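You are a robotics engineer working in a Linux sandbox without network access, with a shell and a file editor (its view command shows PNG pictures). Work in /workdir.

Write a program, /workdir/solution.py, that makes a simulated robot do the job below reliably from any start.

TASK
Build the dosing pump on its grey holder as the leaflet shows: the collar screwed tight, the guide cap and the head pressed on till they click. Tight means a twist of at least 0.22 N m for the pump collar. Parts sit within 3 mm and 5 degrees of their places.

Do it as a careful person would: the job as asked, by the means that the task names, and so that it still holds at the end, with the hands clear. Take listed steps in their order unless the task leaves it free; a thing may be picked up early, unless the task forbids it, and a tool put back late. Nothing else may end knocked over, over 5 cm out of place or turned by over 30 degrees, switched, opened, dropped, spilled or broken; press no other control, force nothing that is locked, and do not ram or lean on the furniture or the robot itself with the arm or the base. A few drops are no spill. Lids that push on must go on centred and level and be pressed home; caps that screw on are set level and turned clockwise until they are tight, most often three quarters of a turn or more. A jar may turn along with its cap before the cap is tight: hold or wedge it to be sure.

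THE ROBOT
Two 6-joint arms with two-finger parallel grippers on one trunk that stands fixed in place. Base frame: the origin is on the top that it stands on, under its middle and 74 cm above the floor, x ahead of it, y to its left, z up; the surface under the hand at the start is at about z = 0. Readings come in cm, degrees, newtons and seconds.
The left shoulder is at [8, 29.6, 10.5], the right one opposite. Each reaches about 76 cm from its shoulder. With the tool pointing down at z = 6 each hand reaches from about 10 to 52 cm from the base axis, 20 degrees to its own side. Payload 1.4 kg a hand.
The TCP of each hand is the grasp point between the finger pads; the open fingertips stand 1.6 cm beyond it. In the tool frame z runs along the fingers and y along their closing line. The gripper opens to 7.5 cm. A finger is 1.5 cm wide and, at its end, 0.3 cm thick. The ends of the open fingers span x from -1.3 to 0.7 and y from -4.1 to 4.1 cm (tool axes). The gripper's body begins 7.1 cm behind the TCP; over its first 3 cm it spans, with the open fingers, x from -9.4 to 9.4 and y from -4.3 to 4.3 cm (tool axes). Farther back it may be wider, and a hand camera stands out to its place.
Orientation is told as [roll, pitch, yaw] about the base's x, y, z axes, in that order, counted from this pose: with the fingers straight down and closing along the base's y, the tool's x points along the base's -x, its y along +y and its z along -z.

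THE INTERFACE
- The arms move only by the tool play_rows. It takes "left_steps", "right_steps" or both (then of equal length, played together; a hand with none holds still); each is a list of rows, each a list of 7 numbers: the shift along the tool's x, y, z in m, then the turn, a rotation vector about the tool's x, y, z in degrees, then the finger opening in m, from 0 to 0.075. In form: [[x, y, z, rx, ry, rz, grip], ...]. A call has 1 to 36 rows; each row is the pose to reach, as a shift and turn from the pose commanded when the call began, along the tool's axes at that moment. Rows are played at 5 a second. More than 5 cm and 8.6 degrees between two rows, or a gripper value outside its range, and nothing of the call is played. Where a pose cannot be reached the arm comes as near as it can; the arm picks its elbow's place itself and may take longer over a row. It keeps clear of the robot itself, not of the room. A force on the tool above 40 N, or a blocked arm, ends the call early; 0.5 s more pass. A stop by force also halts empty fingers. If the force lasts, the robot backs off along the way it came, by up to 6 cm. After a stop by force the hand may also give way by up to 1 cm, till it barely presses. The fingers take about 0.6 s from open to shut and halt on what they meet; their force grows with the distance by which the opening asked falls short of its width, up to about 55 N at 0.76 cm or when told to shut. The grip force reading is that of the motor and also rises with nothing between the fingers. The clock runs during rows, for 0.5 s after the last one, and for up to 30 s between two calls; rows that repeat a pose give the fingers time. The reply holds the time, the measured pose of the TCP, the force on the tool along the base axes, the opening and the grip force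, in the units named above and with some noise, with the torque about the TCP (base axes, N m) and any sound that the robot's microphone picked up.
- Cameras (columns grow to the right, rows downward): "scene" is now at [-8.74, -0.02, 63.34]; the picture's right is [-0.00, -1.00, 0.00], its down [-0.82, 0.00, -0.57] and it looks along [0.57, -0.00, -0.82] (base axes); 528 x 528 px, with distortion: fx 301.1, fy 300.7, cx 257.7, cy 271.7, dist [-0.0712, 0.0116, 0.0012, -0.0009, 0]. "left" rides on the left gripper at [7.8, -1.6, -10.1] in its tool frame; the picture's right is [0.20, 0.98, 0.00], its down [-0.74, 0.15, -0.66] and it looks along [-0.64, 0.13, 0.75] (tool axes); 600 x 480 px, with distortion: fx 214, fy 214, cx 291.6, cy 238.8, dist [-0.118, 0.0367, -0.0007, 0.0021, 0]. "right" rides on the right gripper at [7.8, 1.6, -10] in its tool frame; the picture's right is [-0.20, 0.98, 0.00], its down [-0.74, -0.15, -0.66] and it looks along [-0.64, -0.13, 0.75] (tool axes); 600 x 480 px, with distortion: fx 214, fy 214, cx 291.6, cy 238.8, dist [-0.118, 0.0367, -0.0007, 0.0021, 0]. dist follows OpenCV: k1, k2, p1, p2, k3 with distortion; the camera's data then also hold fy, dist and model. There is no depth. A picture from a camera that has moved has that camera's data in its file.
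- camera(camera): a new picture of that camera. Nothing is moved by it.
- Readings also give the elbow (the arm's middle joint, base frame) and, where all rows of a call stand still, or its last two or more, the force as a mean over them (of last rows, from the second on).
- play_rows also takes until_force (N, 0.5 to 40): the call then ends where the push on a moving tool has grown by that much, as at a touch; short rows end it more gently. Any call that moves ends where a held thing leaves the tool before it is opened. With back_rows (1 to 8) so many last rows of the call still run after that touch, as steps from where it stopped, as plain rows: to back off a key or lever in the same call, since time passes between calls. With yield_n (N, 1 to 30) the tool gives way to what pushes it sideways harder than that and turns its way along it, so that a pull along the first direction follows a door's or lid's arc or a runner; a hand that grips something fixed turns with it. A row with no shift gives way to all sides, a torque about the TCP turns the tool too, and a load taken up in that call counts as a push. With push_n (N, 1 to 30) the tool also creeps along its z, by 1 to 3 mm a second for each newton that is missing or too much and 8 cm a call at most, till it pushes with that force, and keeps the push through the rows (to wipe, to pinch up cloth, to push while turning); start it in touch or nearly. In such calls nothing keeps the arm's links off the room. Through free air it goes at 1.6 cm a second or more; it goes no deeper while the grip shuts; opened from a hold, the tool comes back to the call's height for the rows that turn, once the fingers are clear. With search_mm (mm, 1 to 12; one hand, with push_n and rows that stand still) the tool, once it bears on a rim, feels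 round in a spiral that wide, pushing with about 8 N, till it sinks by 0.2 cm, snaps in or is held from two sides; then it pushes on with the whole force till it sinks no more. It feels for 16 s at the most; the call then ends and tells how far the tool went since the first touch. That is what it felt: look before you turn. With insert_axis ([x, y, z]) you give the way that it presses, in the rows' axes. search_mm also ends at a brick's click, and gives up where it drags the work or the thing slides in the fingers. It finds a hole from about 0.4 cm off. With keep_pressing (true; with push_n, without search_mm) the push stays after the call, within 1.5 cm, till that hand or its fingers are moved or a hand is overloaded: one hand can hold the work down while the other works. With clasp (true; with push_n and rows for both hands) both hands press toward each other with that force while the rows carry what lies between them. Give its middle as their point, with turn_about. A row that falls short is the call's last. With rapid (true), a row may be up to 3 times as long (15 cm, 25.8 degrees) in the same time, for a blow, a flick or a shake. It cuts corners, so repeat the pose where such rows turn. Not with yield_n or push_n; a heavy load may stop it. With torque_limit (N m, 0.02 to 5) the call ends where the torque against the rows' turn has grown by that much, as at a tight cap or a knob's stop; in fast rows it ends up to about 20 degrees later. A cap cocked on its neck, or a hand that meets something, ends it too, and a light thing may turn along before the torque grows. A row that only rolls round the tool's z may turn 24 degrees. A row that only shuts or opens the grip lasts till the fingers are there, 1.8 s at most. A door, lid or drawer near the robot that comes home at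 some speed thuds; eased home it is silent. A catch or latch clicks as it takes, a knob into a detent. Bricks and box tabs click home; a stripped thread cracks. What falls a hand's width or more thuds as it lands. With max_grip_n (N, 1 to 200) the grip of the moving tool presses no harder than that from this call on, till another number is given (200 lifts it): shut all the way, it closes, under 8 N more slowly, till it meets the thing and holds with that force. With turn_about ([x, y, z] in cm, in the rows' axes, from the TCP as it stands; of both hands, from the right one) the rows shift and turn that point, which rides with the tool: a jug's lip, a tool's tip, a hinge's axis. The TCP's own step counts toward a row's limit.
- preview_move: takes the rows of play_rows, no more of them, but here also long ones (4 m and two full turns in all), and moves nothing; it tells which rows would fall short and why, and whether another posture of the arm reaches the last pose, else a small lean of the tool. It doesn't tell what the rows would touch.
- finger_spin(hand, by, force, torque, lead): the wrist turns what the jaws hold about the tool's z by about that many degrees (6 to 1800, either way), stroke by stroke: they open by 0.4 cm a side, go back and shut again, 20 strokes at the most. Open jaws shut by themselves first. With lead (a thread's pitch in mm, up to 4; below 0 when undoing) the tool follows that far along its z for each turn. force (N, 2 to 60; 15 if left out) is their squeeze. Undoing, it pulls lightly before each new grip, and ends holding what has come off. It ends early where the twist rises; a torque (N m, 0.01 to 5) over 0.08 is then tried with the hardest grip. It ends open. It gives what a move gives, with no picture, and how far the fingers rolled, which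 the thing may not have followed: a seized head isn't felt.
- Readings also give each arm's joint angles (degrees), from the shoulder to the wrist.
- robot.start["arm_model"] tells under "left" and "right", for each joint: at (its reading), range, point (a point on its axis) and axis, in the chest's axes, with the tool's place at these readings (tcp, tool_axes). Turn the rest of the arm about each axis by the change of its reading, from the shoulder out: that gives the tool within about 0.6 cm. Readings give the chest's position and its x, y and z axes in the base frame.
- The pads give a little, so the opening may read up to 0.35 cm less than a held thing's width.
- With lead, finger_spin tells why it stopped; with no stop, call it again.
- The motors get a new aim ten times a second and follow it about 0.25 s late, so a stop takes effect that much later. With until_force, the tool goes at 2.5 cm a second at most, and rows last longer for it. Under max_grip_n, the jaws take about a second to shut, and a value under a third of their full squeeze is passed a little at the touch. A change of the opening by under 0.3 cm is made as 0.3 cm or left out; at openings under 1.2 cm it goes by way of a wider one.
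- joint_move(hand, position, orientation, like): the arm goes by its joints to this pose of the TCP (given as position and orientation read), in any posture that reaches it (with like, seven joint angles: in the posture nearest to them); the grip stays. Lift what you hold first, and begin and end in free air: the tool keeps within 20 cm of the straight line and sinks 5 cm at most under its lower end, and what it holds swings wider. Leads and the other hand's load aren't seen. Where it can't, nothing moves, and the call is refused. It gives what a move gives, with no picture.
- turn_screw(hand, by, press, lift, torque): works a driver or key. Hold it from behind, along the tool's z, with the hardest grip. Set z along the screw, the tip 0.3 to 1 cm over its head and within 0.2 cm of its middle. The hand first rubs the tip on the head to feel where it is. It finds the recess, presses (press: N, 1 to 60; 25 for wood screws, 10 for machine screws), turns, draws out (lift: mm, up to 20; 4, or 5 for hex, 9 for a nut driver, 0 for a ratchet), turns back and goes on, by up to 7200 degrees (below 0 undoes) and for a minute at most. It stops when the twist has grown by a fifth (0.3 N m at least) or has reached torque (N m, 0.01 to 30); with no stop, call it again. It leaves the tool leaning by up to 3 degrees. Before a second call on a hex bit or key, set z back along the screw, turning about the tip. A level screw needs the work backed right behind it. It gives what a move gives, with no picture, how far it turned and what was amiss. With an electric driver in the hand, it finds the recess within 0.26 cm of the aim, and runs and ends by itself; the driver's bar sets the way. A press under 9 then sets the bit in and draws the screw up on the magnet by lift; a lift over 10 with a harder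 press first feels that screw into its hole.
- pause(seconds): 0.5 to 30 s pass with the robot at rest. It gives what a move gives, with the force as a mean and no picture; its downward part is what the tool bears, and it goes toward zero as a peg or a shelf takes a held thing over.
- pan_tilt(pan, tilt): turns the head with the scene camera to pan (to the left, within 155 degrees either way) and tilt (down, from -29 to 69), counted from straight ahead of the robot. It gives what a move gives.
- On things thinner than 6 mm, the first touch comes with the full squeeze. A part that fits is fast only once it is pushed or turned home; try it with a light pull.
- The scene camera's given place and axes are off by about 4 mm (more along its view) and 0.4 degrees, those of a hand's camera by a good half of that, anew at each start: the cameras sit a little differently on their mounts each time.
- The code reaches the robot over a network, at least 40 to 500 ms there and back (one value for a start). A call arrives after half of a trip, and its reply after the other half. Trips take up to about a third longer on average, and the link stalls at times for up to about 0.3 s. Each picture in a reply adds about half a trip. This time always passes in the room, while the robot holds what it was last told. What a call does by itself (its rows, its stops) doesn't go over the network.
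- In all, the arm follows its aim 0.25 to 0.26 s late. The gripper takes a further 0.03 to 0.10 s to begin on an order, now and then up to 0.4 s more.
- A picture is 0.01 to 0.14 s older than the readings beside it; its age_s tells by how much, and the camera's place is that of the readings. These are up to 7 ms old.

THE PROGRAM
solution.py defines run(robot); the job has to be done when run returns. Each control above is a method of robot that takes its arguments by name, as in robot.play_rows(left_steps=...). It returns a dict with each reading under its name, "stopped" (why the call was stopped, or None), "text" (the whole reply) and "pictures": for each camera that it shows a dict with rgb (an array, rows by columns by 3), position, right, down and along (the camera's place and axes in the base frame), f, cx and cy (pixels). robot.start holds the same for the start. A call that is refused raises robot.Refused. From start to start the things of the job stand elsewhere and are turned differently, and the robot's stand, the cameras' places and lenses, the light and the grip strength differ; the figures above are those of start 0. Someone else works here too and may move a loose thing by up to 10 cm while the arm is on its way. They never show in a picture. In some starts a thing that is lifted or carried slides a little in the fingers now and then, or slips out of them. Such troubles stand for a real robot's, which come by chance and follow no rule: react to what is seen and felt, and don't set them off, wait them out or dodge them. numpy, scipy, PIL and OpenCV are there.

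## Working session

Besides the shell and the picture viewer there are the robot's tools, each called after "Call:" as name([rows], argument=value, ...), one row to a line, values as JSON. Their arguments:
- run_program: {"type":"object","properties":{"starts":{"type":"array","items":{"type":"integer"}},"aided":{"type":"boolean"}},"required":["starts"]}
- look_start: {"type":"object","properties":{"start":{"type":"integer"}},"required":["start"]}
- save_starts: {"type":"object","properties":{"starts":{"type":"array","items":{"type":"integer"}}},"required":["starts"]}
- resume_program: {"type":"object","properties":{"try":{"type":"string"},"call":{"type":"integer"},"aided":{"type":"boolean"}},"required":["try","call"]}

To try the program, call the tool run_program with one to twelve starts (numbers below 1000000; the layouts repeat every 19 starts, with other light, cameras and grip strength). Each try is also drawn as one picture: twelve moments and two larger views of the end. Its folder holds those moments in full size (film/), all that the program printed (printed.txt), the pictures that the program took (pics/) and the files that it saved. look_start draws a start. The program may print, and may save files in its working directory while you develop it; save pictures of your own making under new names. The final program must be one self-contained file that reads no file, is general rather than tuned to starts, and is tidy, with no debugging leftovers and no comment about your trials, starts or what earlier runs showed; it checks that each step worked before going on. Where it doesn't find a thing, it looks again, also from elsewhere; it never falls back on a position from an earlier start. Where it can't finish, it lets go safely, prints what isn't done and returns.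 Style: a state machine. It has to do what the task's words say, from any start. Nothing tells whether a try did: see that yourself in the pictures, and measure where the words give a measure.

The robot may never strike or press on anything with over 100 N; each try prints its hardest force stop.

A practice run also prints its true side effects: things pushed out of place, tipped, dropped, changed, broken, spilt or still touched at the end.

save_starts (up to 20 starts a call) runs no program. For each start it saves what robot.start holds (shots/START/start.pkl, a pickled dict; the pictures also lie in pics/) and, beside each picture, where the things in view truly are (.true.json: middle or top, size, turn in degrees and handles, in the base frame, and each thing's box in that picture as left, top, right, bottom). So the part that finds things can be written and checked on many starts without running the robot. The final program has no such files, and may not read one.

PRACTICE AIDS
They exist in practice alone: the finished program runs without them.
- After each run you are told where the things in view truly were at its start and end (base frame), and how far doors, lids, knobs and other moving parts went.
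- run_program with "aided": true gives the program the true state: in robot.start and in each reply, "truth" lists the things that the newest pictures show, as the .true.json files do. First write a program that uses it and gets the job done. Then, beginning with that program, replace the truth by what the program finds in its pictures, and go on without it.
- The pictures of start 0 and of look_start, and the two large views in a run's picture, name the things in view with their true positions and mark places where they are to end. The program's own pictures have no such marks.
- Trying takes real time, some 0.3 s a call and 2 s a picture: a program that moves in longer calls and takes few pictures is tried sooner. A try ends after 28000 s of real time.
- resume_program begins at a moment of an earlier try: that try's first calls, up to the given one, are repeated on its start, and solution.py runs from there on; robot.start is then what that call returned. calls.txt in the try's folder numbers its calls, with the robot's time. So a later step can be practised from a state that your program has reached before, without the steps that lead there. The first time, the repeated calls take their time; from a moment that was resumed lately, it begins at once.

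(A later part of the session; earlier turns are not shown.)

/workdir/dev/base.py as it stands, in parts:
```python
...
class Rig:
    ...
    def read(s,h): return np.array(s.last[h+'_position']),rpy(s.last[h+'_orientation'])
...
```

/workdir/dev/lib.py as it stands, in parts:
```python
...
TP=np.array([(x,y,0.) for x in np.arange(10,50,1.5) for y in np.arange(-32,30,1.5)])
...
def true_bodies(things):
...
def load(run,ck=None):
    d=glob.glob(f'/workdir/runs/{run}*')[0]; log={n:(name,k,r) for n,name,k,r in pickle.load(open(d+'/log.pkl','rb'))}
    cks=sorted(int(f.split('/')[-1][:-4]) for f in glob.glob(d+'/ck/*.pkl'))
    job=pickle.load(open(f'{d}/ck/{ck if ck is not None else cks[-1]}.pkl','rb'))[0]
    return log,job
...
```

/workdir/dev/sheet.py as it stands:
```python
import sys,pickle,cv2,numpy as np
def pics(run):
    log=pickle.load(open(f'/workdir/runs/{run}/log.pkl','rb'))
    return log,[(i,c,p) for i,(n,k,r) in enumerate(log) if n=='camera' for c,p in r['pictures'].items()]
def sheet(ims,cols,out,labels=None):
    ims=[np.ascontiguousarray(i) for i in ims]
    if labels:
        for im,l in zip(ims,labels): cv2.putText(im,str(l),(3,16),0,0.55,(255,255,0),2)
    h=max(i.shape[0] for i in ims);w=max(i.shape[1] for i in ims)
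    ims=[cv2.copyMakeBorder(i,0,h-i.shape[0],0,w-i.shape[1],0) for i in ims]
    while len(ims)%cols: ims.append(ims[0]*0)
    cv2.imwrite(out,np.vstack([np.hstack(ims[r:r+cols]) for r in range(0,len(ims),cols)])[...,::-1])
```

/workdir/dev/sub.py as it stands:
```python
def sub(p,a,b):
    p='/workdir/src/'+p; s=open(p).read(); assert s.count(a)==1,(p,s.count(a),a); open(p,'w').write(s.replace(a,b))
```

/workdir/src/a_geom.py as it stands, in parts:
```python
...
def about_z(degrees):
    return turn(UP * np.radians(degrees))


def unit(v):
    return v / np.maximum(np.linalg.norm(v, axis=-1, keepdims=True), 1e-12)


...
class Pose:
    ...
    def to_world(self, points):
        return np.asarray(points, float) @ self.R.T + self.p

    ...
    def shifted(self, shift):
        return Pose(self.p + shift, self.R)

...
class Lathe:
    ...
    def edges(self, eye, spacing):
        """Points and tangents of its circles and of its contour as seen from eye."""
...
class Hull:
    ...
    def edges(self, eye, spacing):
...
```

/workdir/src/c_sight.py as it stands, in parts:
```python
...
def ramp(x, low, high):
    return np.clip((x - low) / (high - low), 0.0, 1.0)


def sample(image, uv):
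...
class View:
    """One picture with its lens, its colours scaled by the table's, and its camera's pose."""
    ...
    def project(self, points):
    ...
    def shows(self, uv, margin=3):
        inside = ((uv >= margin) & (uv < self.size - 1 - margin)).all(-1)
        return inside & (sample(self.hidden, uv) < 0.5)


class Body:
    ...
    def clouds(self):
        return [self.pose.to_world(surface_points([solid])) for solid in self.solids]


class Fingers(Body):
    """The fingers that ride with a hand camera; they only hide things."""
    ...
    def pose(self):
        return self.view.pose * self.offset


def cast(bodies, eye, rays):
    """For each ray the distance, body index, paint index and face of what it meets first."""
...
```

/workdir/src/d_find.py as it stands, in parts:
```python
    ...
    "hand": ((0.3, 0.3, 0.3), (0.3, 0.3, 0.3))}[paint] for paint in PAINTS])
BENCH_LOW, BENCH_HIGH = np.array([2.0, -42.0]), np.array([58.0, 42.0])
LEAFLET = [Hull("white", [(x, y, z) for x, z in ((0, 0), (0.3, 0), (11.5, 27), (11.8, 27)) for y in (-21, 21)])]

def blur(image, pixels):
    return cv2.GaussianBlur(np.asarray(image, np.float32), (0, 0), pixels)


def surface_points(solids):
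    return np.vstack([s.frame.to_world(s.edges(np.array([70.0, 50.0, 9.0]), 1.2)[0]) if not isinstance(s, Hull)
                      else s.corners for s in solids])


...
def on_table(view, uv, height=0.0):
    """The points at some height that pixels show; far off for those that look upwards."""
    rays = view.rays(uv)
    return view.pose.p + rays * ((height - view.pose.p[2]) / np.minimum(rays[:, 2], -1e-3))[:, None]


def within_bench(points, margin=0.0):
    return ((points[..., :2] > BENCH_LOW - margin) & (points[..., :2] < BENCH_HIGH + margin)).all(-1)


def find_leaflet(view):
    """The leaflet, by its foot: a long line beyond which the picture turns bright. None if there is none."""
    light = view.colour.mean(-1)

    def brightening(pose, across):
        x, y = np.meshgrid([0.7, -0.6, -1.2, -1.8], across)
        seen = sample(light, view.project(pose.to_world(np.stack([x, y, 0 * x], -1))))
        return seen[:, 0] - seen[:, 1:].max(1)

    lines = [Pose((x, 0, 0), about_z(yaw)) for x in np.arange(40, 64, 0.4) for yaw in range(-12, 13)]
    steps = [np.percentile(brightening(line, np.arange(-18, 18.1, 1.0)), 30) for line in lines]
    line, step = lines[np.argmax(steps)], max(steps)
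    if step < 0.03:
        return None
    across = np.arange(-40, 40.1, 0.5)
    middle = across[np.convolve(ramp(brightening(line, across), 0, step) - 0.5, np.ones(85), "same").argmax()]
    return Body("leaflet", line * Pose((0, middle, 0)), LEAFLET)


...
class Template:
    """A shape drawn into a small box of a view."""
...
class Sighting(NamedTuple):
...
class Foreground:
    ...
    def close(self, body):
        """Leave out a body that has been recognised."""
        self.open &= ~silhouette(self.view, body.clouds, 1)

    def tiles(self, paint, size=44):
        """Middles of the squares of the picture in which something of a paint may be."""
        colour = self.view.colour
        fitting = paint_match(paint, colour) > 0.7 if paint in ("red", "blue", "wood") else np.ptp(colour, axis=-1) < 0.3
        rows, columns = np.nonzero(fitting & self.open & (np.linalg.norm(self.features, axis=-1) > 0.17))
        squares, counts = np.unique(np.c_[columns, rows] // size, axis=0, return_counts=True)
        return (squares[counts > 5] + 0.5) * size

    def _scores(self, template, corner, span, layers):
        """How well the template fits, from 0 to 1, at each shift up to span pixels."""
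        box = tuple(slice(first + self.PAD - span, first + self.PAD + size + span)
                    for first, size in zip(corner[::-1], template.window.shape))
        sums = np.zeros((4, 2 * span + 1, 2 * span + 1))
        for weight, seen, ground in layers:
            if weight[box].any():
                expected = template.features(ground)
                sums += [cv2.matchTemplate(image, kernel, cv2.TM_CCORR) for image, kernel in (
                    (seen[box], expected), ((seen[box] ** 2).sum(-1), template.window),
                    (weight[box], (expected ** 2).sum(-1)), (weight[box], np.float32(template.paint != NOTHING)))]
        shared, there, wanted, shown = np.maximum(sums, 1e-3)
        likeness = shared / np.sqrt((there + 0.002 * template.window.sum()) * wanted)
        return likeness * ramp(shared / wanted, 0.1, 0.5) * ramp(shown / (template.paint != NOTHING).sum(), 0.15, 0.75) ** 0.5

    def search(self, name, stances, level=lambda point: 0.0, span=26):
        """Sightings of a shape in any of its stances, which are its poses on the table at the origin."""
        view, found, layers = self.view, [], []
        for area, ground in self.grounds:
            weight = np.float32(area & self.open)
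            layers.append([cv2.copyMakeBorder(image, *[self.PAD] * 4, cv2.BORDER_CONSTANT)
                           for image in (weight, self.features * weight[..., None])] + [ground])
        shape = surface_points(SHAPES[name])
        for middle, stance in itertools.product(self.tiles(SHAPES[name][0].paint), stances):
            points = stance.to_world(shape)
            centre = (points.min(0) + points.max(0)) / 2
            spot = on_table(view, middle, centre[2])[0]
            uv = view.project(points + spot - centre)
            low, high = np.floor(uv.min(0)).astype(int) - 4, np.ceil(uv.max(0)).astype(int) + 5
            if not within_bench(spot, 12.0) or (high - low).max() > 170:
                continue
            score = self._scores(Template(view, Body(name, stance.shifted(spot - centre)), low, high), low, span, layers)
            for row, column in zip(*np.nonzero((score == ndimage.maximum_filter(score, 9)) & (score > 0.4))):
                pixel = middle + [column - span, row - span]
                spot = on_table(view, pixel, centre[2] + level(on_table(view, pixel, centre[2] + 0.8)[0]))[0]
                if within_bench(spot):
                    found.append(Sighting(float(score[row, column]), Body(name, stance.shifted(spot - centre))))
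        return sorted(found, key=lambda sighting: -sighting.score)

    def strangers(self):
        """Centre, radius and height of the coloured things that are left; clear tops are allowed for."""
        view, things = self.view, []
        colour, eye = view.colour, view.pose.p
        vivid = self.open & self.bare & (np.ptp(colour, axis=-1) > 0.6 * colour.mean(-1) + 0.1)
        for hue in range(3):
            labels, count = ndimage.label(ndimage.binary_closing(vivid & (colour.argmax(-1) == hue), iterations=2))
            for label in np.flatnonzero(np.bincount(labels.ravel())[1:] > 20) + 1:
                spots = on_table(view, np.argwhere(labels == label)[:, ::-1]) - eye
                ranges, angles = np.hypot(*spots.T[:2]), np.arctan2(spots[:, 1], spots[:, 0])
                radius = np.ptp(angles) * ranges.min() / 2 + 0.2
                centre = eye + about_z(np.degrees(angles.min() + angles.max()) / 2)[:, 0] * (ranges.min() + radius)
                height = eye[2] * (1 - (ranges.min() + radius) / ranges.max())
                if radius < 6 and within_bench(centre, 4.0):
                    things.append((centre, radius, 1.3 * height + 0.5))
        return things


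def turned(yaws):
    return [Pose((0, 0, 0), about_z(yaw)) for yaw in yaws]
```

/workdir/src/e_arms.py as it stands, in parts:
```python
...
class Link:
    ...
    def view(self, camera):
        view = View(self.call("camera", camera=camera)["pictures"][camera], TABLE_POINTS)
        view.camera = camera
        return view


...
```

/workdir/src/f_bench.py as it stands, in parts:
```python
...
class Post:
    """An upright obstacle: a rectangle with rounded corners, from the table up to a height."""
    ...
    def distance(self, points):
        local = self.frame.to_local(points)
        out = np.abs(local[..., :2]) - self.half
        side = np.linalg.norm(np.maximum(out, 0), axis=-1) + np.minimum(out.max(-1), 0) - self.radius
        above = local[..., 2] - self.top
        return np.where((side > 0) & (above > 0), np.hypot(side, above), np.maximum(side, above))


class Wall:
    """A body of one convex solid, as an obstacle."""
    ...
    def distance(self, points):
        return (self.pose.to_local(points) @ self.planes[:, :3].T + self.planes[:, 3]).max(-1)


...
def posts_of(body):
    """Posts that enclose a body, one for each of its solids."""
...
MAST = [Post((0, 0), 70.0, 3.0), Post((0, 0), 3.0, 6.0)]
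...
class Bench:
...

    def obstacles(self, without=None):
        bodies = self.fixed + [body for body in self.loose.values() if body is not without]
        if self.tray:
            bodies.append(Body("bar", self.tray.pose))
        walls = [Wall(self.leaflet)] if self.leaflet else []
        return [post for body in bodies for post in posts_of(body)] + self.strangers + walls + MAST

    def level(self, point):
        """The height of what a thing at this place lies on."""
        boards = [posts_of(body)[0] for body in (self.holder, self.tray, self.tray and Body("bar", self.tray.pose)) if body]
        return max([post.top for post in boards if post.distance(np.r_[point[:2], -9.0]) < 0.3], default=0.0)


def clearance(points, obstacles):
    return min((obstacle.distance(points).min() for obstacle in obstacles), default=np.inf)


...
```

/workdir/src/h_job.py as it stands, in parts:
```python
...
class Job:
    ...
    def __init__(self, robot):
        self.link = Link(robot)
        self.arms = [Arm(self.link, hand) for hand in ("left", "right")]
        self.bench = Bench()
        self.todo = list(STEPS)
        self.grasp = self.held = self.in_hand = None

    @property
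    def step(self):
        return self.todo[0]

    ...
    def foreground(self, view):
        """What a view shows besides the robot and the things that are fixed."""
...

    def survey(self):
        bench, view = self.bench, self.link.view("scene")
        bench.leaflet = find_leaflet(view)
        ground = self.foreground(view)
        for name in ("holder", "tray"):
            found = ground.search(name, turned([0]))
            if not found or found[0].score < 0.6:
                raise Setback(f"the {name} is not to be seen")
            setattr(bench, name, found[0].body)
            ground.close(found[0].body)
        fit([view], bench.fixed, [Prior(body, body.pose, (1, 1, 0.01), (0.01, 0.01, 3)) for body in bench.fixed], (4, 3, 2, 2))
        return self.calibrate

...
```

```bash
cd /workdir/dev && python - <<'E'
from sub import sub
sub('d_find.py','''((0, 0), (0.3, 0), (11.5, 27), (11.8, 27))''','''((0, 0), (11.5, 27), (15, 0))''')
sub('d_find.py','''    return Body("leaflet", line * Pose((0, middle, 0)), LEAFLET)''','''    return Body("leaflet", line * Pose((-0.8, middle, 0)), LEAFLET)''')
sub('h_job.py','''    def survey(self):
''','''    def scan(self, view):
        """Take the places of the loose parts from a view, the coloured ones first."""
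        bench, ground, seen = self.bench, self.foreground(view), {}
        wanted = [step.part for step in self.todo]
        for names in (COLOURED, PLAIN):
            taken = [post for body in (bench.holder, *seen.values()) for post in posts_of(body) if post.top > 1.5]
            taken += ([Wall(bench.leaflet)] if bench.leaflet else []) + (bench.strangers if names is PLAIN else [])
            for name in filter(wanted.__contains__, names):
                for score, body in ground.search(name, stances(name), bench.level):
                    refuted = any(name == part and np.linalg.norm(body.pose.p - spot) < 1.5 for part, spot in self.refuted)
                    if score > 0.5 and not refuted and clearance(np.vstack(body.clouds), taken) > -0.3:
                        seen[name], body.score = body, score
                        ground.close(body)
                        break
            if names is COLOURED and view.camera == "scene":
                bench.strangers = [Post(centre, top, radius) for centre, radius, top in ground.strangers()]
        return seen

    def survey(self):
''')
sub('h_job.py','''        self.grasp = self.held = self.in_hand = None
''','''        self.grasp = self.held = self.in_hand = None
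        self.refuted = []
''')
sub('d_find.py','''def turned(yaws):
    return [Pose((0, 0, 0), about_z(yaw)) for yaw in yaws]
''','''def stances(name):
    return [Pose((0, 0, 0), about_z(yaw)) for yaw in range(0, 360, 15 if name == "head" else 360)]
''')
sub('d_find.py','''BENCH_LOW, BENCH_HIGH =''','''COLOURED, PLAIN = ("collar", "cap", "head", "cage"), ("piston", "barrel", "gasket", "spring", "ball")
BENCH_LOW, BENCH_HIGH =''')
sub('h_job.py','ground.search(name, turned([0]))','ground.search(name, stances(name))')
E
cat >> lib.py <<'E'
def truth_of_start(s):
    th={}
    for c in ['scene','left','right']:
        for t in json.load(open(f'/workdir/shots/{s%19}/pics/000_{c}.true.json'))['things']: th.setdefault(t['name'],t)
    return th
def job_at(log,job,n):
    m=next(m for m in range(n,0,-1) if m in log and 'left_position' in log[m][2]); job.link.reading=log[m][2]
    c=log[n][1]['camera']; v=View(log[n][2]['pictures'][c],TP); v.camera=c
    if c!='scene':
        a=[a for a in job.arms if a.hand==c][0]; v.joints=a.q; v.pose=a.pose*a.mount; v.fingers=Fingers(v,a.mount,a.opening)
    return v
def draw_bodies(v,bodies,posts=()):
    im=np.clip(v.colour*150,0,255).astype(np.uint8)
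    for b in bodies:
        for c in b.clouds[:3]:
            uv=v.project(c); uv=uv[uv[:,0]>-9e3].astype(np.int32)
            if len(uv): cv2.polylines(im,[cv2.convexHull(uv)],True,(255,255,0),1)
    for p in posts:
        a=np.linspace(0,6.28,20); c=np.array([p.frame.p+[p.radius*np.cos(t),p.radius*np.sin(t),z] for t in a for z in(0,p.top)])
        uv=v.project(c); uv=uv[uv[:,0]>-9e3].astype(np.int32)
        if len(uv): cv2.polylines(im,[cv2.convexHull(uv)],True,(255,0,255),1)
    return im
E
cat > t7.py <<'E'
from lib import *
import time
IM=[]
for s in [int(a) for a in sys.argv[1:]] or [0,1,3,6,7,10,13,14,15,16,17,18]:
    log,job=load(f'022_start{s}/'[:-1]+'/'); job.refuted=[]; job.bench.leaflet=find_leaflet(job_at(log,job,7)); B=true_bodies(truth_of_start(s).values())
    t=time.time(); v=job_at(log,job,7); seen=job.scan(v)
    print(s,' '.join(f"{n[:4]} "+(f"{seen[n].score*100:.0f}/{np.linalg.norm(seen[n].pose.p-B[n].pose.p):.1f}" if n in seen and n in B else '--' if n in B else '??') for n in COLOURED+PLAIN),f'{time.time()-t:.1f}s',[(*p.frame.p[:2].round().astype(int).tolist(),round(float(p.radius),1),round(p.top)) for p in job.bench.strangers])
    IM.append(draw_bodies(v,list(seen.values())+[job.bench.leaflet],job.bench.strangers)[170:400,30:430])
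sheet(IM,3,'/workdir/view/a.png')
E
sed -i "s|d=glob.glob(f'/workdir/runs/{run}\*')\[0\]; log=|d=sorted(glob.glob(f'/workdir/runs/{run}*' if not run.endswith('/') else f'/workdir/runs/{run}'))[0]; log=|" lib.py && python t7.py
```

```text
0 coll 83/0.4 cap 94/0.4 head 89/0.6 cage 94/0.6 pist 90/0.2 barr 71/0.5 gask 89/0.9 spri 77/0.9 ball 87/0.5 4.4s [(30, 36, 1.5, 4), (41, 35, 2.8, 13), (27, 42, 0.9, 3)]
1 coll 81/1.0 cap 95/0.9 head 88/1.0 cage 95/0.8 pist 89/1.0 barr 85/0.7 gask 80/1.3 spri 74/1.0 ball 65/14.6 4.1s [(31, 37, 1.4, 4), (42, 37, 2.8, 13), (28, 43, 0.9, 3)]
3 coll 90/1.1 cap 96/1.1 head 89/1.2 cage 94/1.1 pist 85/1.0 barr 63/0.8 gask 88/1.0 spri 75/1.4 ball 68/17.3 3.0s [(38, 46, 3.2, 5), (33, 43, 3.3, 7), (24, 44, 0.9, 3), (27, 32, 1.3, 3), (37, 31, 2.8, 13), (23, 38, 0.8, 3)]
6 coll 80/0.7 cap 96/1.0 head 89/0.8 cage 96/0.7 pist 88/1.2 barr 79/0.9 gask 90/0.7 spri 75/0.9 ball 87/0.8 3.7s [(41, 43, 4.7, 7), (30, 43, 0.9, 3), (32, 31, 1.5, 4), (43, 30, 2.8, 13), (29, 37, 0.9, 3)]
7 coll 79/1.0 cap 96/1.0 head 87/0.4 cage 95/1.2 pist 85/1.1 barr 88/0.9 gask 88/0.9 spri 76/1.0 ball 87/1.2 3.5s [(36, 43, 4.5, 11), (25, 44, 1.0, 3), (27, 31, 1.4, 5), (38, 31, 2.8, 13), (24, 38, 0.9, 3)]
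10 coll 81/0.6 cap 96/0.5 head 87/0.4 cage 97/0.6 pist 87/0.9 barr 72/8.2 gask 88/0.8 spri 77/0.6 ball 85/0.3 2.9s [(31, 36, 1.4, 4), (42, 36, 2.8, 13), (28, 42, 0.8, 3)]
13 coll 85/0.0 cap 96/0.3 head 92/0.3 cage 92/0.4 pist 87/0.4 barr -- gask 87/0.4 spri 83/0.1 ball 74/0.6 3.6s [(31, 37, 1.4, 4), (42, 36, 2.8, 13), (28, 43, 0.8, 3)]
14 coll 87/0.8 cap 95/0.8 head 89/0.7 cage 95/0.3 pist 90/0.6 barr 66/0.5 gask 88/0.4 spri 85/0.8 ball 84/0.4 2.9s [(31, 36, 1.4, 4), (42, 36, 2.7, 13), (28, 42, 0.7, 3)]
15 coll 83/0.5 cap 94/0.5 head 86/0.6 cage 97/1.1 pist 90/1.0 barr 67/16.6 gask 88/0.6 spri 80/1.0 ball 79/1.0 3.1s [(43, 45, 1.4, 4), (32, 36, 1.4, 4), (43, 35, 2.7, 13), (29, 42, 0.7, 3)]
16 coll 80/0.2 cap 93/0.2 head 90/0.4 cage 96/0.4 pist 89/0.0 barr 78/0.2 gask 88/0.2 spri 83/0.5 ball 87/0.3 3.7s [(40, 43, 4.6, 8), (29, 43, 0.9, 3), (31, 31, 1.4, 4), (42, 31, 2.8, 13), (28, 37, 0.8, 3)]
17 coll 89/0.5 cap 98/0.7 head 86/0.6 cage 96/0.6 pist 78/0.8 barr 84/0.4 gask 88/0.7 spri 80/0.4 ball 83/0.5 4.1s [(40, 46, 3.6, 7), (31, 36, 1.3, 4), (42, 35, 2.7, 13), (28, 42, 0.8, 3)]
18 coll 84/0.5 cap 97/0.4 head 86/0.7 cage 96/0.6 pist 87/0.3 barr 84/0.8 gask 85/0.5 spri 77/0.2 ball 91/0.6 2.8s [(30, 37, 1.4, 4), (41, 36, 2.8, 13), (27, 43, 0.9, 3)]
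```

View /workdir/view/a.png

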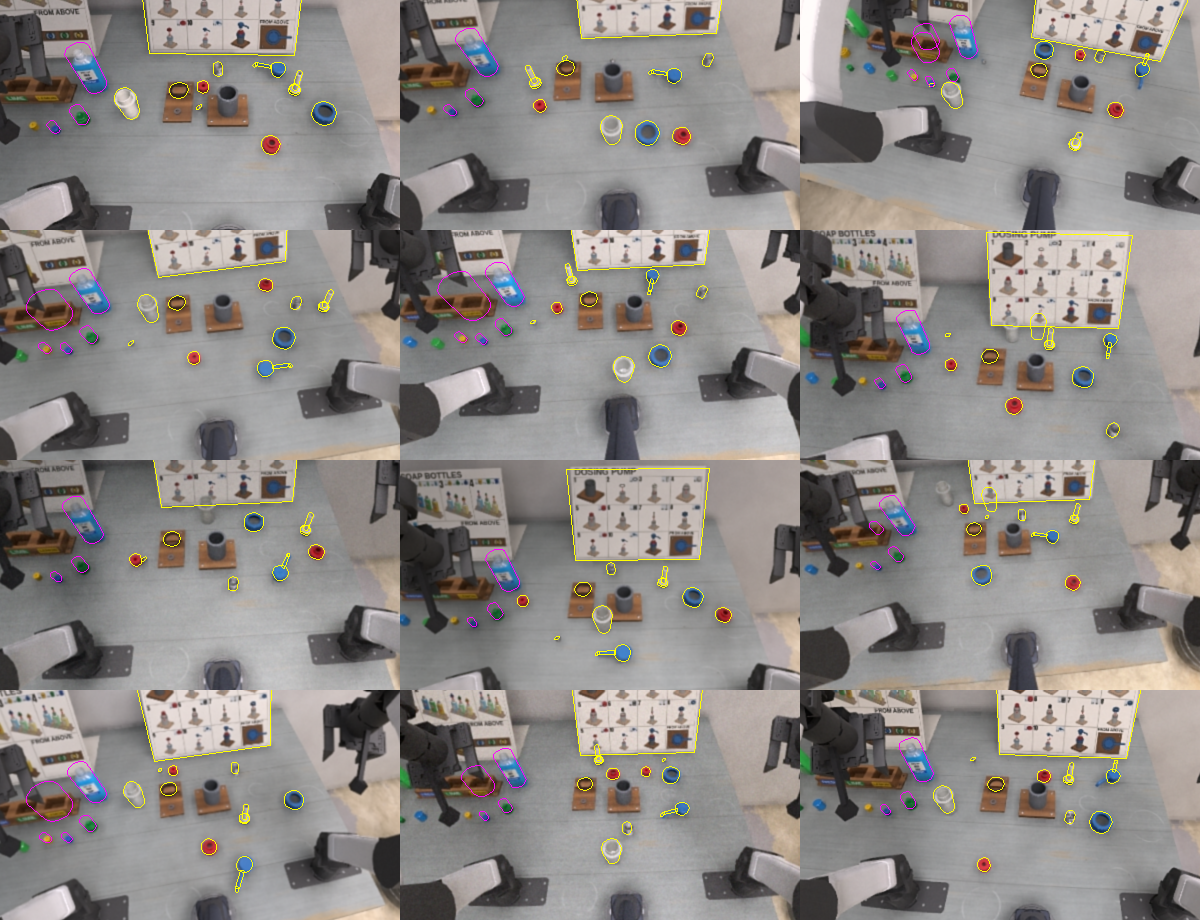

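```bash
cd /workdir/dev && cat > t14.py <<'E'
from lib import *
IM=[];LB=[]
for s,name in [(10,'barrel'),(13,'barrel'),(15,'barrel'),(3,'barrel'),(14,'barrel'),(17,'barrel'),(1,'ball'),(3,'ball'),(13,'ball')]:
    log,job=load(f'022_start{s}/'); B=true_bodies(truth_of_start(s).values()); b=B[name]
    for n in [7,10,12,14,16,20,22,24,26][:9]:
        n=n if log[n][0]=='camera' else n-1
        v=job_at(log,job,n); c=b.pose.p+UP*(4 if name=='barrel' else .8); r=int(v.f[0]*(7 if name=='barrel' else 4)/np.linalg.norm(c-v.pose.p))
        u,k=v.project(c).astype(int); P=400
        if not v.shows(np.array([[u,k]],float))[0]: IM.append(np.zeros((110,110,3),np.uint8)); LB.append('-'); continue
        im=cv2.copyMakeBorder(np.clip(v.colour*150,0,255).astype(np.uint8),P,P,P,P,0)[k+P-r:k+P+r,u+P-r:u+P+r]
        im=cv2.resize(im,(110,110),interpolation=cv2.INTER_CUBIC); IM.append(im if v.camera=='scene' else im[::-1,::-1]); LB.append(f'{s} {n}')
sheet(IM,9,'/workdir/view/a.png',LB)
E
python t14.py
```

```text
(no output)
```

View /workdir/view/a.png

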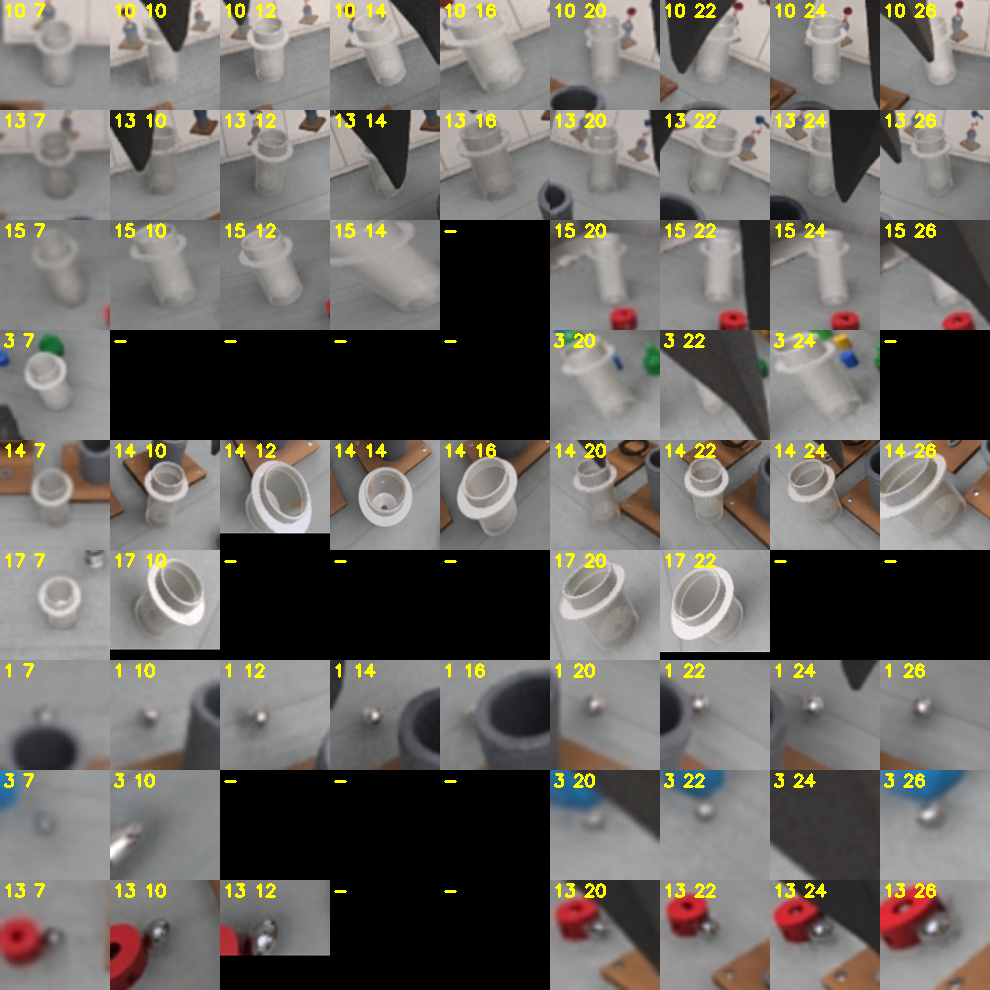

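```bash
cd /workdir/dev && cat > t15.py <<'E'
from lib import *
import time,lib
def grain(light,soft=0.01):
    l=blur(np.log(np.maximum(light,.05)),SIG); gy,gx=np.gradient(l)
    return blur(np.dstack([gx*gx-gy*gy,2*gx*gy])/(gx*gx+gy*gy+soft**2)[...,None],0.8)
def search_edges(fg,name,span=26,size=44):
    view=fg.view; P=200; w=cv2.copyMakeBorder(np.float32(fg.open),P,P,P,P,0); E=cv2.copyMakeBorder(grain(view.colour.mean(-1),SOFT)*fg.open[...,None],P,P,P,P,0).astype(np.float32)
    shape=surface_points(SHAPES[name]); centre=(shape.min(0)+shape.max(0))/2; found=[]
    for middle in itertools.product(*[np.arange(size/2,s,size) for s in view.size]):
        middle=np.array(middle); spot=on_table(view,middle,centre[2])[0]
        uv=view.project(shape+spot-centre); low,high=np.floor(uv.min(0)).astype(int)-4,np.ceil(uv.max(0)).astype(int)+5
        if not within_bench(spot,12) or (high-low).max()>170: continue
        t=Template(view,Body(name,Pose(spot-centre)),low,high)
        T=grain(np.where(t.paint==NOTHING,.8,t.colour.mean(-1)),.06).astype(np.float32)
        box=tuple(slice(f+P-span,f+P+n+span) for f,n in zip(low[::-1],t.window.shape))
        sh=cv2.matchTemplate(E[box],T,cv2.TM_CCORR); wa=cv2.matchTemplate(w[box],(T**2).sum(-1),cv2.TM_CCORR); th=cv2.matchTemplate((E[box]**2).sum(-1),t.window,cv2.TM_CCORR)
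        score=sh/np.sqrt(np.maximum(wa,1e-3)*(np.maximum(th,0)+.02*t.window.sum()))*ramp(wa/(T**2).sum(),.15,.75)**.5
        for r,c in zip(*np.nonzero((score==ndimage.maximum_filter(score,9))&(score>.2))):
            spot=on_table(view,middle+[c-span,r-span],centre[2])[0]
            if within_bench(spot): found.append(Sighting(float(score[r,c]),Body(name,Pose(spot-centre))))
    return found
SIG=float(sys.argv[1]); SOFT=float(sys.argv[2])
for s in [0,1,3,6,7,10,13,14,15,16,17,18]:
    log,job=load(f'022_start{s}/'); job.refuted=[]; job.bench.leaflet=find_leaflet(job_at(log,job,7)); B=true_bodies(truth_of_start(s).values()); o=[];o2=[];t=time.time()
    taken=[Wall(job.bench.leaflet)]+posts_of(job.bench.holder)
    for n in [7,10,12,20,22]:
        v=job_at(log,job,n); fg=job.foreground(v)
        for out,f in((o,search_edges(fg,'barrel')),(o2,fg.search('barrel',stances('barrel')) if len(sys.argv)>3 else [])):
            f=[x for x in f if clearance(np.vstack(x.body.clouds)+UP*.1,taken)>-.3]; d=lambda x:np.linalg.norm(x.body.pose.p-B['barrel'].pose.p)
            out.append('%2.0f/%2.0f'%(100*max([x.score for x in f if d(x)<1.8]+[0]),100*max([x.score for x in f if d(x)>3]+[0])))
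    print(f'{s:2}',*o,' | ',*(o2 if len(sys.argv)>3 else []),f'{time.time()-t:.1f}')
E
python t15.py 0.6 0.01 x
```

```text
 0 60/57 44/45  0/44 37/45 48/37  |  71/49 60/60  0/ 0 44/46  0/53 10.5
 1 69/64 55/39  0/44 58/43 73/35  |  85/71 51/61  0/ 0 79/58 89/69 8.4
 3 63/54  0/38  0/41 36/43  0/37  |  63/48  0/45  0/ 0 54/48  0/41 8.2
 6 61/60 52/47 52/45  0/46 47/39  |  79/72 69/62 58/ 0  0/62 53/63 10.1
 7 77/54 50/48  0/40 52/41 59/38  |  88/70 52/58  0/52 75/67 81/61 11.8
10 43/64 25/44 52/37 39/48 28/44  |   0/72 45/51 57/ 0  0/54  0/59 10.6
13 46/51 27/38 51/44 37/44 37/43  |   0/ 0  0/ 0  0/43 42/44 53/44 10.3
14 58/53 56/39 52/51 49/46 64/44  |  66/53 76/66 71/ 0 87/52 94/69 11.5
15 52/59 41/48 51/41  0/45 48/44  |  60/67 67/63 63/ 0  0/55  0/60 9.4
16 57/63 44/43 49/41  0/43 52/44  |  78/69 64/ 0 57/ 0  0/67 59/63 10.4
17 70/42 53/49  0/51 43/42 56/37  |  84/62 56/ 0  0/ 0 62/45 70/57 10.9
18 65/56 71/39  0/43 30/42 31/36  |  84/57 87/63  0/53  0/58  0/65 10.0
```

```bash
cd /workdir/dev && cat > t15.py <<'E'
from lib import *
import time,lib
def grain(light,soft,sig,spread):
    gy,gx=np.gradient(blur(np.log(np.maximum(light,.05)),sig))
    return blur(np.dstack([gx*gx-gy*gy,2*gx*gy])/(gx*gx+gy*gy+soft**2)[...,None],spread)
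def edge_map(fg,name,spots):
    view=fg.view; E=grain(view.colour.mean(-1),SOFT,SIG,SPREAD)*fg.open[...,None]; E=np.dstack([E,fg.open]).astype(np.float32)
    off=(spots-view.pose.p)[...,:2]; dist=np.linalg.norm(off,axis=-1); out=np.zeros(spots.shape[:2]+(2,))
    band=np.round(np.log(np.maximum(dist,5))*4); band[~view.shows(view.project(spots+UP*5))]=-1
    for b in np.unique(band[band>0]):
        eye=np.array([-np.exp(b/4),0,view.pose.p[2]]); body=Body(name,Pose())
        p,t=map(np.vstack,zip(*[s.edges(eye,.9) for s in body.solids]))
        side=unit(np.cross(t,p-eye))*.03; r=np.linalg.norm(p-eye,axis=1)
        a,c=[cast([body],eye,unit(p+k*side-eye))[0] for k in(-1,1)]
        keep=(np.abs(np.minimum(a,c)-r)<.4)&(np.maximum(a,c)-r>1); p,t=p[keep],t[keep]
        m=band==b; d=np.c_[off[m]/dist[m][:,None],0*dist[m]]; R=np.stack([d,np.cross(UP,d),0*d+UP],1)
        P=spots[m][:,None]+p@R; uv=view.project(P); al=unit(view.project(P+.05*(t@R))-uv); e=sample(E,uv)*view.shows(uv)[...,None]
        out[m]=np.c_[(e[...,0]*(al[...,1]**2-al[...,0]**2)-2*e[...,1]*al[...,0]*al[...,1]).mean(1),e[...,2].mean(1)]
    return out
SIG,SOFT,SPREAD=map(float,sys.argv[1:4]); IM=[]
spots=np.stack(np.meshgrid(np.arange(2,58,.4),np.arange(-42,42,.4),[0.],indexing='ij'),-1)[:,:,0]
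for s in [0,1,3,6,7,10,13,14,15,16,17,18][::int(sys.argv[4])]:
    log,job=load(f'022_start{s}/'); job.refuted=[]; job.bench.leaflet=find_leaflet(job_at(log,job,7)); B=true_bodies(truth_of_start(s).values()); o=[];t=time.time()
    d=np.linalg.norm(spots-B['barrel'].pose.p,axis=-1); free=np.all([x.distance(spots+UP*.3)>1.5 for x in [Wall(job.bench.leaflet)]+posts_of(job.bench.holder)],0); S=W=0
    for n in [7,10,12,14,16,20,22,24,26]:
        v=job_at(log,job,n); fg=job.foreground(v)
        for k in COLOURED+('piston',): fg.close(B[k])
        m=edge_map(fg,'barrel',spots); sc=ndimage.maximum_filter(m[...,0],3); S=S+sc; W=W+m[...,1]
        o.append('%2.0f/%2.0f'%(100*sc[d<1.8].max(),100*sc[(d>3)&free].max()))
    F=S/(W+1)*free; print(f'{s:2}',*o,'|| %2.0f/%2.0f'%(100*F[d<1.8].max(),100*F[d>3].max()),spots.reshape(-1,3)[(F*(d>3)).argmax()][:2],f'{time.time()-t:.1f}')
    IM.append(np.repeat(np.clip(F*500,0,255).astype(np.uint8)[::-1,::-1,None],3,-1))
sheet(IM,4,'/workdir/view/a.png')
E
python t15.py 0.6 0.008 0.8 1
```

```text
 0 59/58 60/55 11/46  0/51  0/40 26/36 54/42 25/34 61/25 || 49/25 [32.4 11.2] 4.7
 1 73/48 39/45  0/55 13/48 45/47 61/29 69/43 34/28  0/29 || 54/26 [30.8 37.2] 4.9
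 3 57/47  0/48  0/51  0/47  0/45 49/30 11/35 38/30  7/25 || 38/28 [34.   7.2] 5.5
 6 55/56 65/49 58/50 31/53  0/51 12/25 54/51 14/24 58/29 || 53/26 [42.4 41.2] 4.6
 7 68/55 52/52  0/49  0/39 10/36 59/26 66/45 19/25  0/31 || 53/22 [30.   6.4] 4.8
10 36/49 11/51 50/47 52/36 37/36 34/30 19/45 47/27 32/30 || 37/24 [32.8 11.6] 4.5
13 41/59 30/45 48/37 15/38 46/49 43/29 42/46 29/25 38/30 || 39/30 [30.8 36.4] 4.6
14 58/54 51/49 58/48 52/47 55/49 33/30 61/43 65/24 65/33 || 58/25 [27.2 41.6] 4.9
15 43/53 38/46 70/49 38/50  0/51 32/31 41/46 39/33 12/31 || 48/25 [33.2 10. ] 5.1
16 51/53 63/41 58/53  0/41  0/43  9/31 61/52  8/26 60/28 || 49/23 [10.4 -8.8] 4.8
17 68/46 69/49  0/56  0/42  0/45 71/27 49/50 11/28  0/30 || 52/24 [27.6 41.6] 4.6
18 60/52 58/41  0/45  0/41  0/47 34/29 26/43 37/25 52/30 || 44/25 [40.  34.4] 4.7
```

```bash
cd /workdir/dev && python - <<'E'
from sub import sub
s=open('/workdir/src/d_find.py').read()
a=s.index('    def search(self, name'); b=s.index('    def strangers(self)')
new='''    def likeness(self, name, stance, spots, span=22):
        """How much the picture looks like a shape with its middle over each spot, and how much of that it shows."""
        view, layers = self.view, []
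        for area, ground in self.grounds:
            weight = np.float32(area & self.open)
            layers.append([self._padded(weight), self._padded(self.features * weight[..., None]), ground])
        points = stance.to_world(surface_points(SHAPES[name]))
        lift, scores = UP * (points[:, 2].max() / 2), self._padded(np.zeros(self.open.shape, np.float32))
        for pixel in self.tiles(SHAPES[name][0].paint, 2 * span):
            spot = on_table(view, pixel, lift[2])[0] - lift
            uv = view.project(points + spot)
            low, high = np.floor(uv.min(0)).astype(int) - 4, np.ceil(uv.max(0)).astype(int) + 5
            if within_bench(spot, 12.0) and (high - low).max() < 170:
                template = Template(view, Body(name, stance.shifted(spot)), low, high)
                scores[self._box(pixel - span, (2 * span + 1,) * 2)] = self._scores(template, low, span, layers)
        uv = view.project(spots + lift)
        shown = sample(blur(self.open, 2.0), uv) * view.shows(uv)
        return sample(scores, uv + self.PAD) * (shown > 0), shown

    def contours(self, name, spots):
        """The same by edges alone, for an upright round shape whose colour says little."""
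        view, body = self.view, Body(name, Pose())
        dy, dx = np.gradient(blur(np.log(view.colour.mean(-1) + 0.02), 0.6))
        grain = blur(np.dstack([dy * dy - dx * dx, -2 * dx * dy]) / (dx * dx + dy * dy + 0.008 ** 2)[..., None], 0.8)
        grain = np.float32(np.dstack([grain, np.ones_like(dx)]) * self.open[..., None])
        away = (spots - view.pose.p) * [1, 1, 0]
        bands = np.round(4 * np.log(np.maximum(np.linalg.norm(away, axis=-1), 5))) * view.shows(view.project(spots + 5 * UP))
        score, shown = np.zeros((2,) + bands.shape)
        for band in np.unique(bands[bands > 0]):
            eye, here = np.array([-np.exp(band / 4), 0, view.pose.p[2]]), bands == band
            points, tangents = map(np.vstack, zip(*[solid.edges(eye, 0.9) for solid in body.solids]))
            aside = 0.03 * unit(np.cross(tangents, points - eye))
            depths = [cast([body], eye, unit(points + side - eye))[0] for side in (aside, -aside)]
            near, far = np.sort(depths, axis=0) - np.linalg.norm(points - eye, axis=1)
            rim, ahead = (np.abs(near) < 0.4) & (far > 1), unit(away[here])
            axes = np.stack([ahead, np.cross(UP, ahead), 0 * ahead + UP], 1)
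            points = spots[here, None] + points[rim] @ axes
            uv = view.project(points)
            u, v = np.moveaxis(unit(view.project(points + 0.05 * tangents[rim] @ axes) - uv), -1, 0)
            seen = sample(grain, uv) * view.shows(uv)[..., None]
            score[here] = (seen[..., 0] * (u * u - v * v) + seen[..., 1] * 2 * u * v).mean(1)
            shown[here] = seen[..., 2].mean(1)
        return score, shown

'''
s=s[:a]+new+s[b:]
a=s.index('def stances(name)')
s=s[:a]+'''def stances(name):
    """The ways in which a shape may stand, as poses with its middle over the origin."""
    return [Pose((0, 0, 0), about_z(yaw)) for yaw in range(0, 360, 15 if name == "head" else 360)]


def locate(grounds, name, spots, free):
    """The free spot at which the views agree best that a shape is."""
    best = Sighting(0.0, None)
    for stance in stances(name):
        by_edges = name == "barrel"
        scores, shown = np.swapaxes([ground.contours(name, spots) if by_edges else ground.likeness(name, stance, spots)
                                     for ground in grounds], 0, 1)
        scores = 0.9 * ndimage.maximum_filter(scores, (1, 3, 3)) + 0.1 * scores
        merit = scores.sum(0) / np.maximum(shown.sum(0), 1) * free
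        at = np.unravel_index(merit.argmax(), merit.shape)
        if merit[at] > best.score:
            best = Sighting(merit[at], Body(name, stance.shifted(spots[at])))
    return best
'''
open('/workdir/src/d_find.py','w').write(s)
sub('d_find.py','''    def tiles(self, paint, size=44):''','''    def tiles(self, paint, size):''')
sub('d_find.py','''        return (squares[counts > 5] + 0.5) * size
''','''        return squares[counts > 5] * size + size // 2

    def _padded(self, image):
        return cv2.copyMakeBorder(image, *[self.PAD] * 4, cv2.BORDER_CONSTANT)

    def _box(self, corner, shape):
        return tuple(slice(first + self.PAD, first + self.PAD + size) for first, size in zip(corner[::-1], shape))
''')
sub('d_find.py','''        box = tuple(slice(first + self.PAD - span, first + self.PAD + size + span)
                    for first, size in zip(corner[::-1], template.window.shape))
''','''        box = self._box(corner - span, np.add(template.window.shape, 2 * span))
''')
sub('d_find.py','''LEAFLET = [''','''SPOTS = np.stack(np.meshgrid(*map(np.arange, BENCH_LOW, BENCH_HIGH, (0.4, 0.4)), [0.0], indexing="ij"), -1)[:, :, 0]
LEAFLET = [''')
s=open('/workdir/src/f_bench.py').read()
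a=s.index('    def level(self, point)'); b=s.index('def clearance(')
s=s[:a]+'''    def places(self, radius, bodies=()):
        """The bench's spots, raised onto the boards, and at which of them a thing has room besides some bodies."""
        spots, free = SPOTS.copy(), np.ones(SPOTS.shape[:2], bool)
        for post in self._posts(self.fixed):
            if post.top < 2:
                over = post.distance(SPOTS - 9 * UP) < radius - 0.9
                spots[over, 2] = np.maximum(spots[over, 2], post.top)
        tall = [post for post in self._posts(self.fixed) if post.top >= 2]
        for obstacle in tall + [post for body in bodies for post in posts_of(body)] + self._surroundings():
            free &= obstacle.distance(SPOTS + [0, 0, 0.5]) > radius - 0.5
        return spots, free


'''+s[b:]
a=s.index('    def obstacles(self, without'); b=s.index('    def places(')
s=s[:a]+'''    def _posts(self, bodies):
        return [post for body in bodies + ([Body("bar", self.tray.pose)] if self.tray else []) for post in posts_of(body)]

    def _surroundings(self):
        return self.strangers + ([Wall(self.leaflet)] if self.leaflet else []) + MAST

    def obstacles(self, without=None):
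        return self._posts(self.fixed + [body for body in self.loose.values() if body is not without]) + self._surroundings()

'''+s[b:]
open('/workdir/src/f_bench.py','w').write(s)
E
cat > t7.py <<'E'
from lib import *
import time
IM=[]
for s in [int(a) for a in sys.argv[1:]] or [0,1,3,6,7,10,13,14,15,16,17,18]:
    log,job=load(f'022_start{s}/'); job.refuted=[]; b=job.bench; b.leaflet=find_leaflet(job_at(log,job,7)); B=true_bodies(truth_of_start(s).values())
    t=time.time(); G=[job.foreground(job_at(log,job,n)) for n in [7,10,12,14,16,20,22,24,26]]; seen=[]; o=[]
    for n in COLOURED+PLAIN:
        if n==PLAIN[0]: b.strangers=[Post(c,h,r) for c,r,h in G[0].strangers()]
        spots,free=b.places(SHAPES[n][0].radius if n=='ball' else SHAPES[n][0].a[:,0].max(),seen); d=np.linalg.norm((spots-B[n].pose.p)[...,:2],axis=-1); r=[]
        for g in ([G[:1]] if n in COLOURED else [G[:1],G]):
            x=locate(g,n,spots,free&(d<2)); y=locate(g,n,spots,free&(d>3)) if n in PLAIN else Sighting(0,0); r.append(f'{x.score*100:2.0f}/{y.score*100:2.0f}' if n in PLAIN else f'{x.score*100:2.0f}')
        o.append(n[:3]+' '+' '.join(r)); 
        if x.body:
            seen.append(x.body)
            for g in G: g.close(x.body)
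    print(f'{s:2}',' '.join(o),f'{time.time()-t:.0f}s',flush=True)
E
(python t7.py 0 1 3 6 7 10 & python t7.py 13 14 15 16 17 18; wait)
```

```text
13 col 85 cap 95 hea 91 cag 91 pis 85/43 76/35 bar 41/57 43/36 gas 86/52 75/127 spr 82/61 68/244 bal 74/53 136/334 51s
 0 col 82 cap 93 hea 88 cag 93 pis 89/52 76/32 bar 59/54 58/35 gas 89/51 74/154 spr 75/74 72/149 bal 85/67 58/147 52s
14 col 85 cap 93 hea 88 cag 93 pis 85/51 77/67 bar 58/54 63/33 gas 87/56 72/142 spr 84/65 75/127 bal 80/61 75/238 53s
 1 col 80 cap 95 hea 87 cag 94 pis 83/41 76/23 bar 73/48 63/26 gas 79/64 71/81 spr 73/57 67/93 bal  0/63 74/222 54s
15 col 81 cap 93 hea 85 cag 96 pis 84/56 92/31 bar 43/54 56/32 gas 87/50 72/234 spr 80/66 79/152 bal 77/63 83/230 51s
 3 col 85 cap 95 hea 88 cag 94 pis 80/49 73/37 bar 57/49 50/31 gas 86/76 77/149 spr 73/72 69/113 bal 62/66 59/193 49s
16 col 79 cap 92 hea 89 cag 95 pis 87/52 67/27 bar 51/52 57/28 gas 87/51 74/158 spr 82/60 74/125 bal 83/64 72/177 49s
 6 col 80 cap 96 hea 88 cag 96 pis 85/43 84/29 bar 55/56 61/30 gas 88/47 71/93 spr 75/61 71/151 bal 84/64 78/216 51s
17 col 88 cap 96 hea 86 cag 94 pis 76/63 88/38 bar 68/46 64/32 gas 85/52 76/144 spr 79/66 64/95 bal 77/62 68/229 52s
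 7 col 77 cap 93 hea 85 cag 94 pis 84/63 80/34 bar 68/55 63/31 gas 86/75 73/112 spr 76/72 68/121 bal 85/75 74/221 57s
18 col 82 cap 96 hea 86 cag 94 pis 86/62 75/38 bar 60/51 52/27 gas 81/58 76/188 spr 77/67 70/106 bal 89/64 74/207 50s
10 col 81 cap 95 hea 87 cag 95 pis 86/48 80/33 bar 36/49 41/28 gas 87/53 77/85 spr 76/62 75/108 bal 83/58 86/156 51s
```

```bash
cd /workdir/dev && python - <<'E'
from sub import sub
sub('d_find.py','''        return sample(scores, uv + self.PAD) * (shown > 0), shown''','''        return sample(scores, uv + self.PAD) * shown, shown''')
sub('d_find.py','''        scores = 0.9 * ndimage.maximum_filter(scores, (1, 3, 3)) + 0.1 * scores
        merit = scores.sum(0) / np.maximum(shown.sum(0), 1) * free
''','''        nearby, shown = ndimage.maximum_filter([scores, shown], (1, 1, 3, 3)).sum(1)
        merit = (0.9 * nearby + 0.1 * scores.sum(0)) / np.maximum(shown, min(len(grounds), 2)) * free
''')
E
sed -i 's/r.append(f.{x.score\*100:2.0f}\/{y.score\*100:2.0f}. if n in PLAIN/r.append(f"{x.score*100:2.0f}\/{y.score*100:2.0f}"+(str(y.body.pose.p[:2].round().astype(int)) if y.score>x.score-.1 and len(g)>1 else "") if n in PLAIN/' t7.py
export OMP_NUM_THREADS=1 OPENBLAS_NUM_THREADS=1; (python t7.py 0 1 3 6 7 10 & python t7.py 13 14 15 16 17 18; wait)
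```

```text
13 col 85 cap 95 hea 91 cag 91 pis 85/43 76/29 bar 41/57 42/35[54 41] gas 86/52 75/60 spr 82/61 68/64[30 35] bal 64/50 54/60[28 42] 51s
 0 col 82 cap 93 hea 88 cag 93 pis 89/52 75/28 bar 59/54 56/31 gas 89/51 74/59 spr 75/74 66/68[29 34] bal 85/67 58/68[27 41] 52s
14 col 85 cap 93 hea 88 cag 93 pis 85/51 70/54 bar 58/54 58/31 gas 87/56 72/61 spr 84/65 72/69[30 34] bal 80/61 75/66[27 41] 52s
 1 col 80 cap 95 hea 87 cag 94 pis 83/41 68/20 bar 73/48 56/24 gas 79/64 71/56 spr 73/57 67/67[30 35] bal  0/52 60/59[28 42] 53s
15 col 81 cap 93 hea 85 cag 96 pis 84/56 72/27 bar 43/54 52/27 gas 86/48 72/58 spr 80/66 72/64[31 34] bal 76/63 72/64[28 41] 51s
 3 col 85 cap 95 hea 88 cag 94 pis 80/49 65/25 bar 57/49 48/31 gas 86/76 75/53 spr 73/72 59/69[25 31] bal 62/66 56/61[22 37] 49s
16 col 79 cap 92 hea 89 cag 95 pis 87/52 63/22 bar 51/52 55/27 gas 87/47 74/45 spr 82/60 72/63[30 29] bal 83/55 71/59 51s
 6 col 80 cap 96 hea 88 cag 96 pis 85/43 71/25 bar 55/56 58/28 gas 88/47 71/39 spr 75/61 64/62[30 29] bal 84/64 71/61 52s
17 col 88 cap 96 hea 86 cag 94 pis 76/63 81/33 bar 68/46 64/31 gas 85/52 76/56 spr 79/66 59/69[31 34] bal 77/62 67/66[28 40] 51s
 7 col 77 cap 93 hea 85 cag 94 pis 84/63 79/33 bar 68/55 58/30 gas 86/75 73/47 spr 76/72 68/59[26 29] bal 85/75 74/61 56s
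18 col 82 cap 92 hea 86 cag 94 pis 86/62 73/25 bar 60/51 51/25 gas 81/58 76/61 spr 77/67 63/67[29 35] bal 89/62 74/64 52s
10 col 81 cap 95 hea 87 cag 95 pis 86/48 76/29 bar 36/49 40/26 gas 87/50 77/59 spr 76/62 75/67[30 34] bal 83/58 77/50 53s
```

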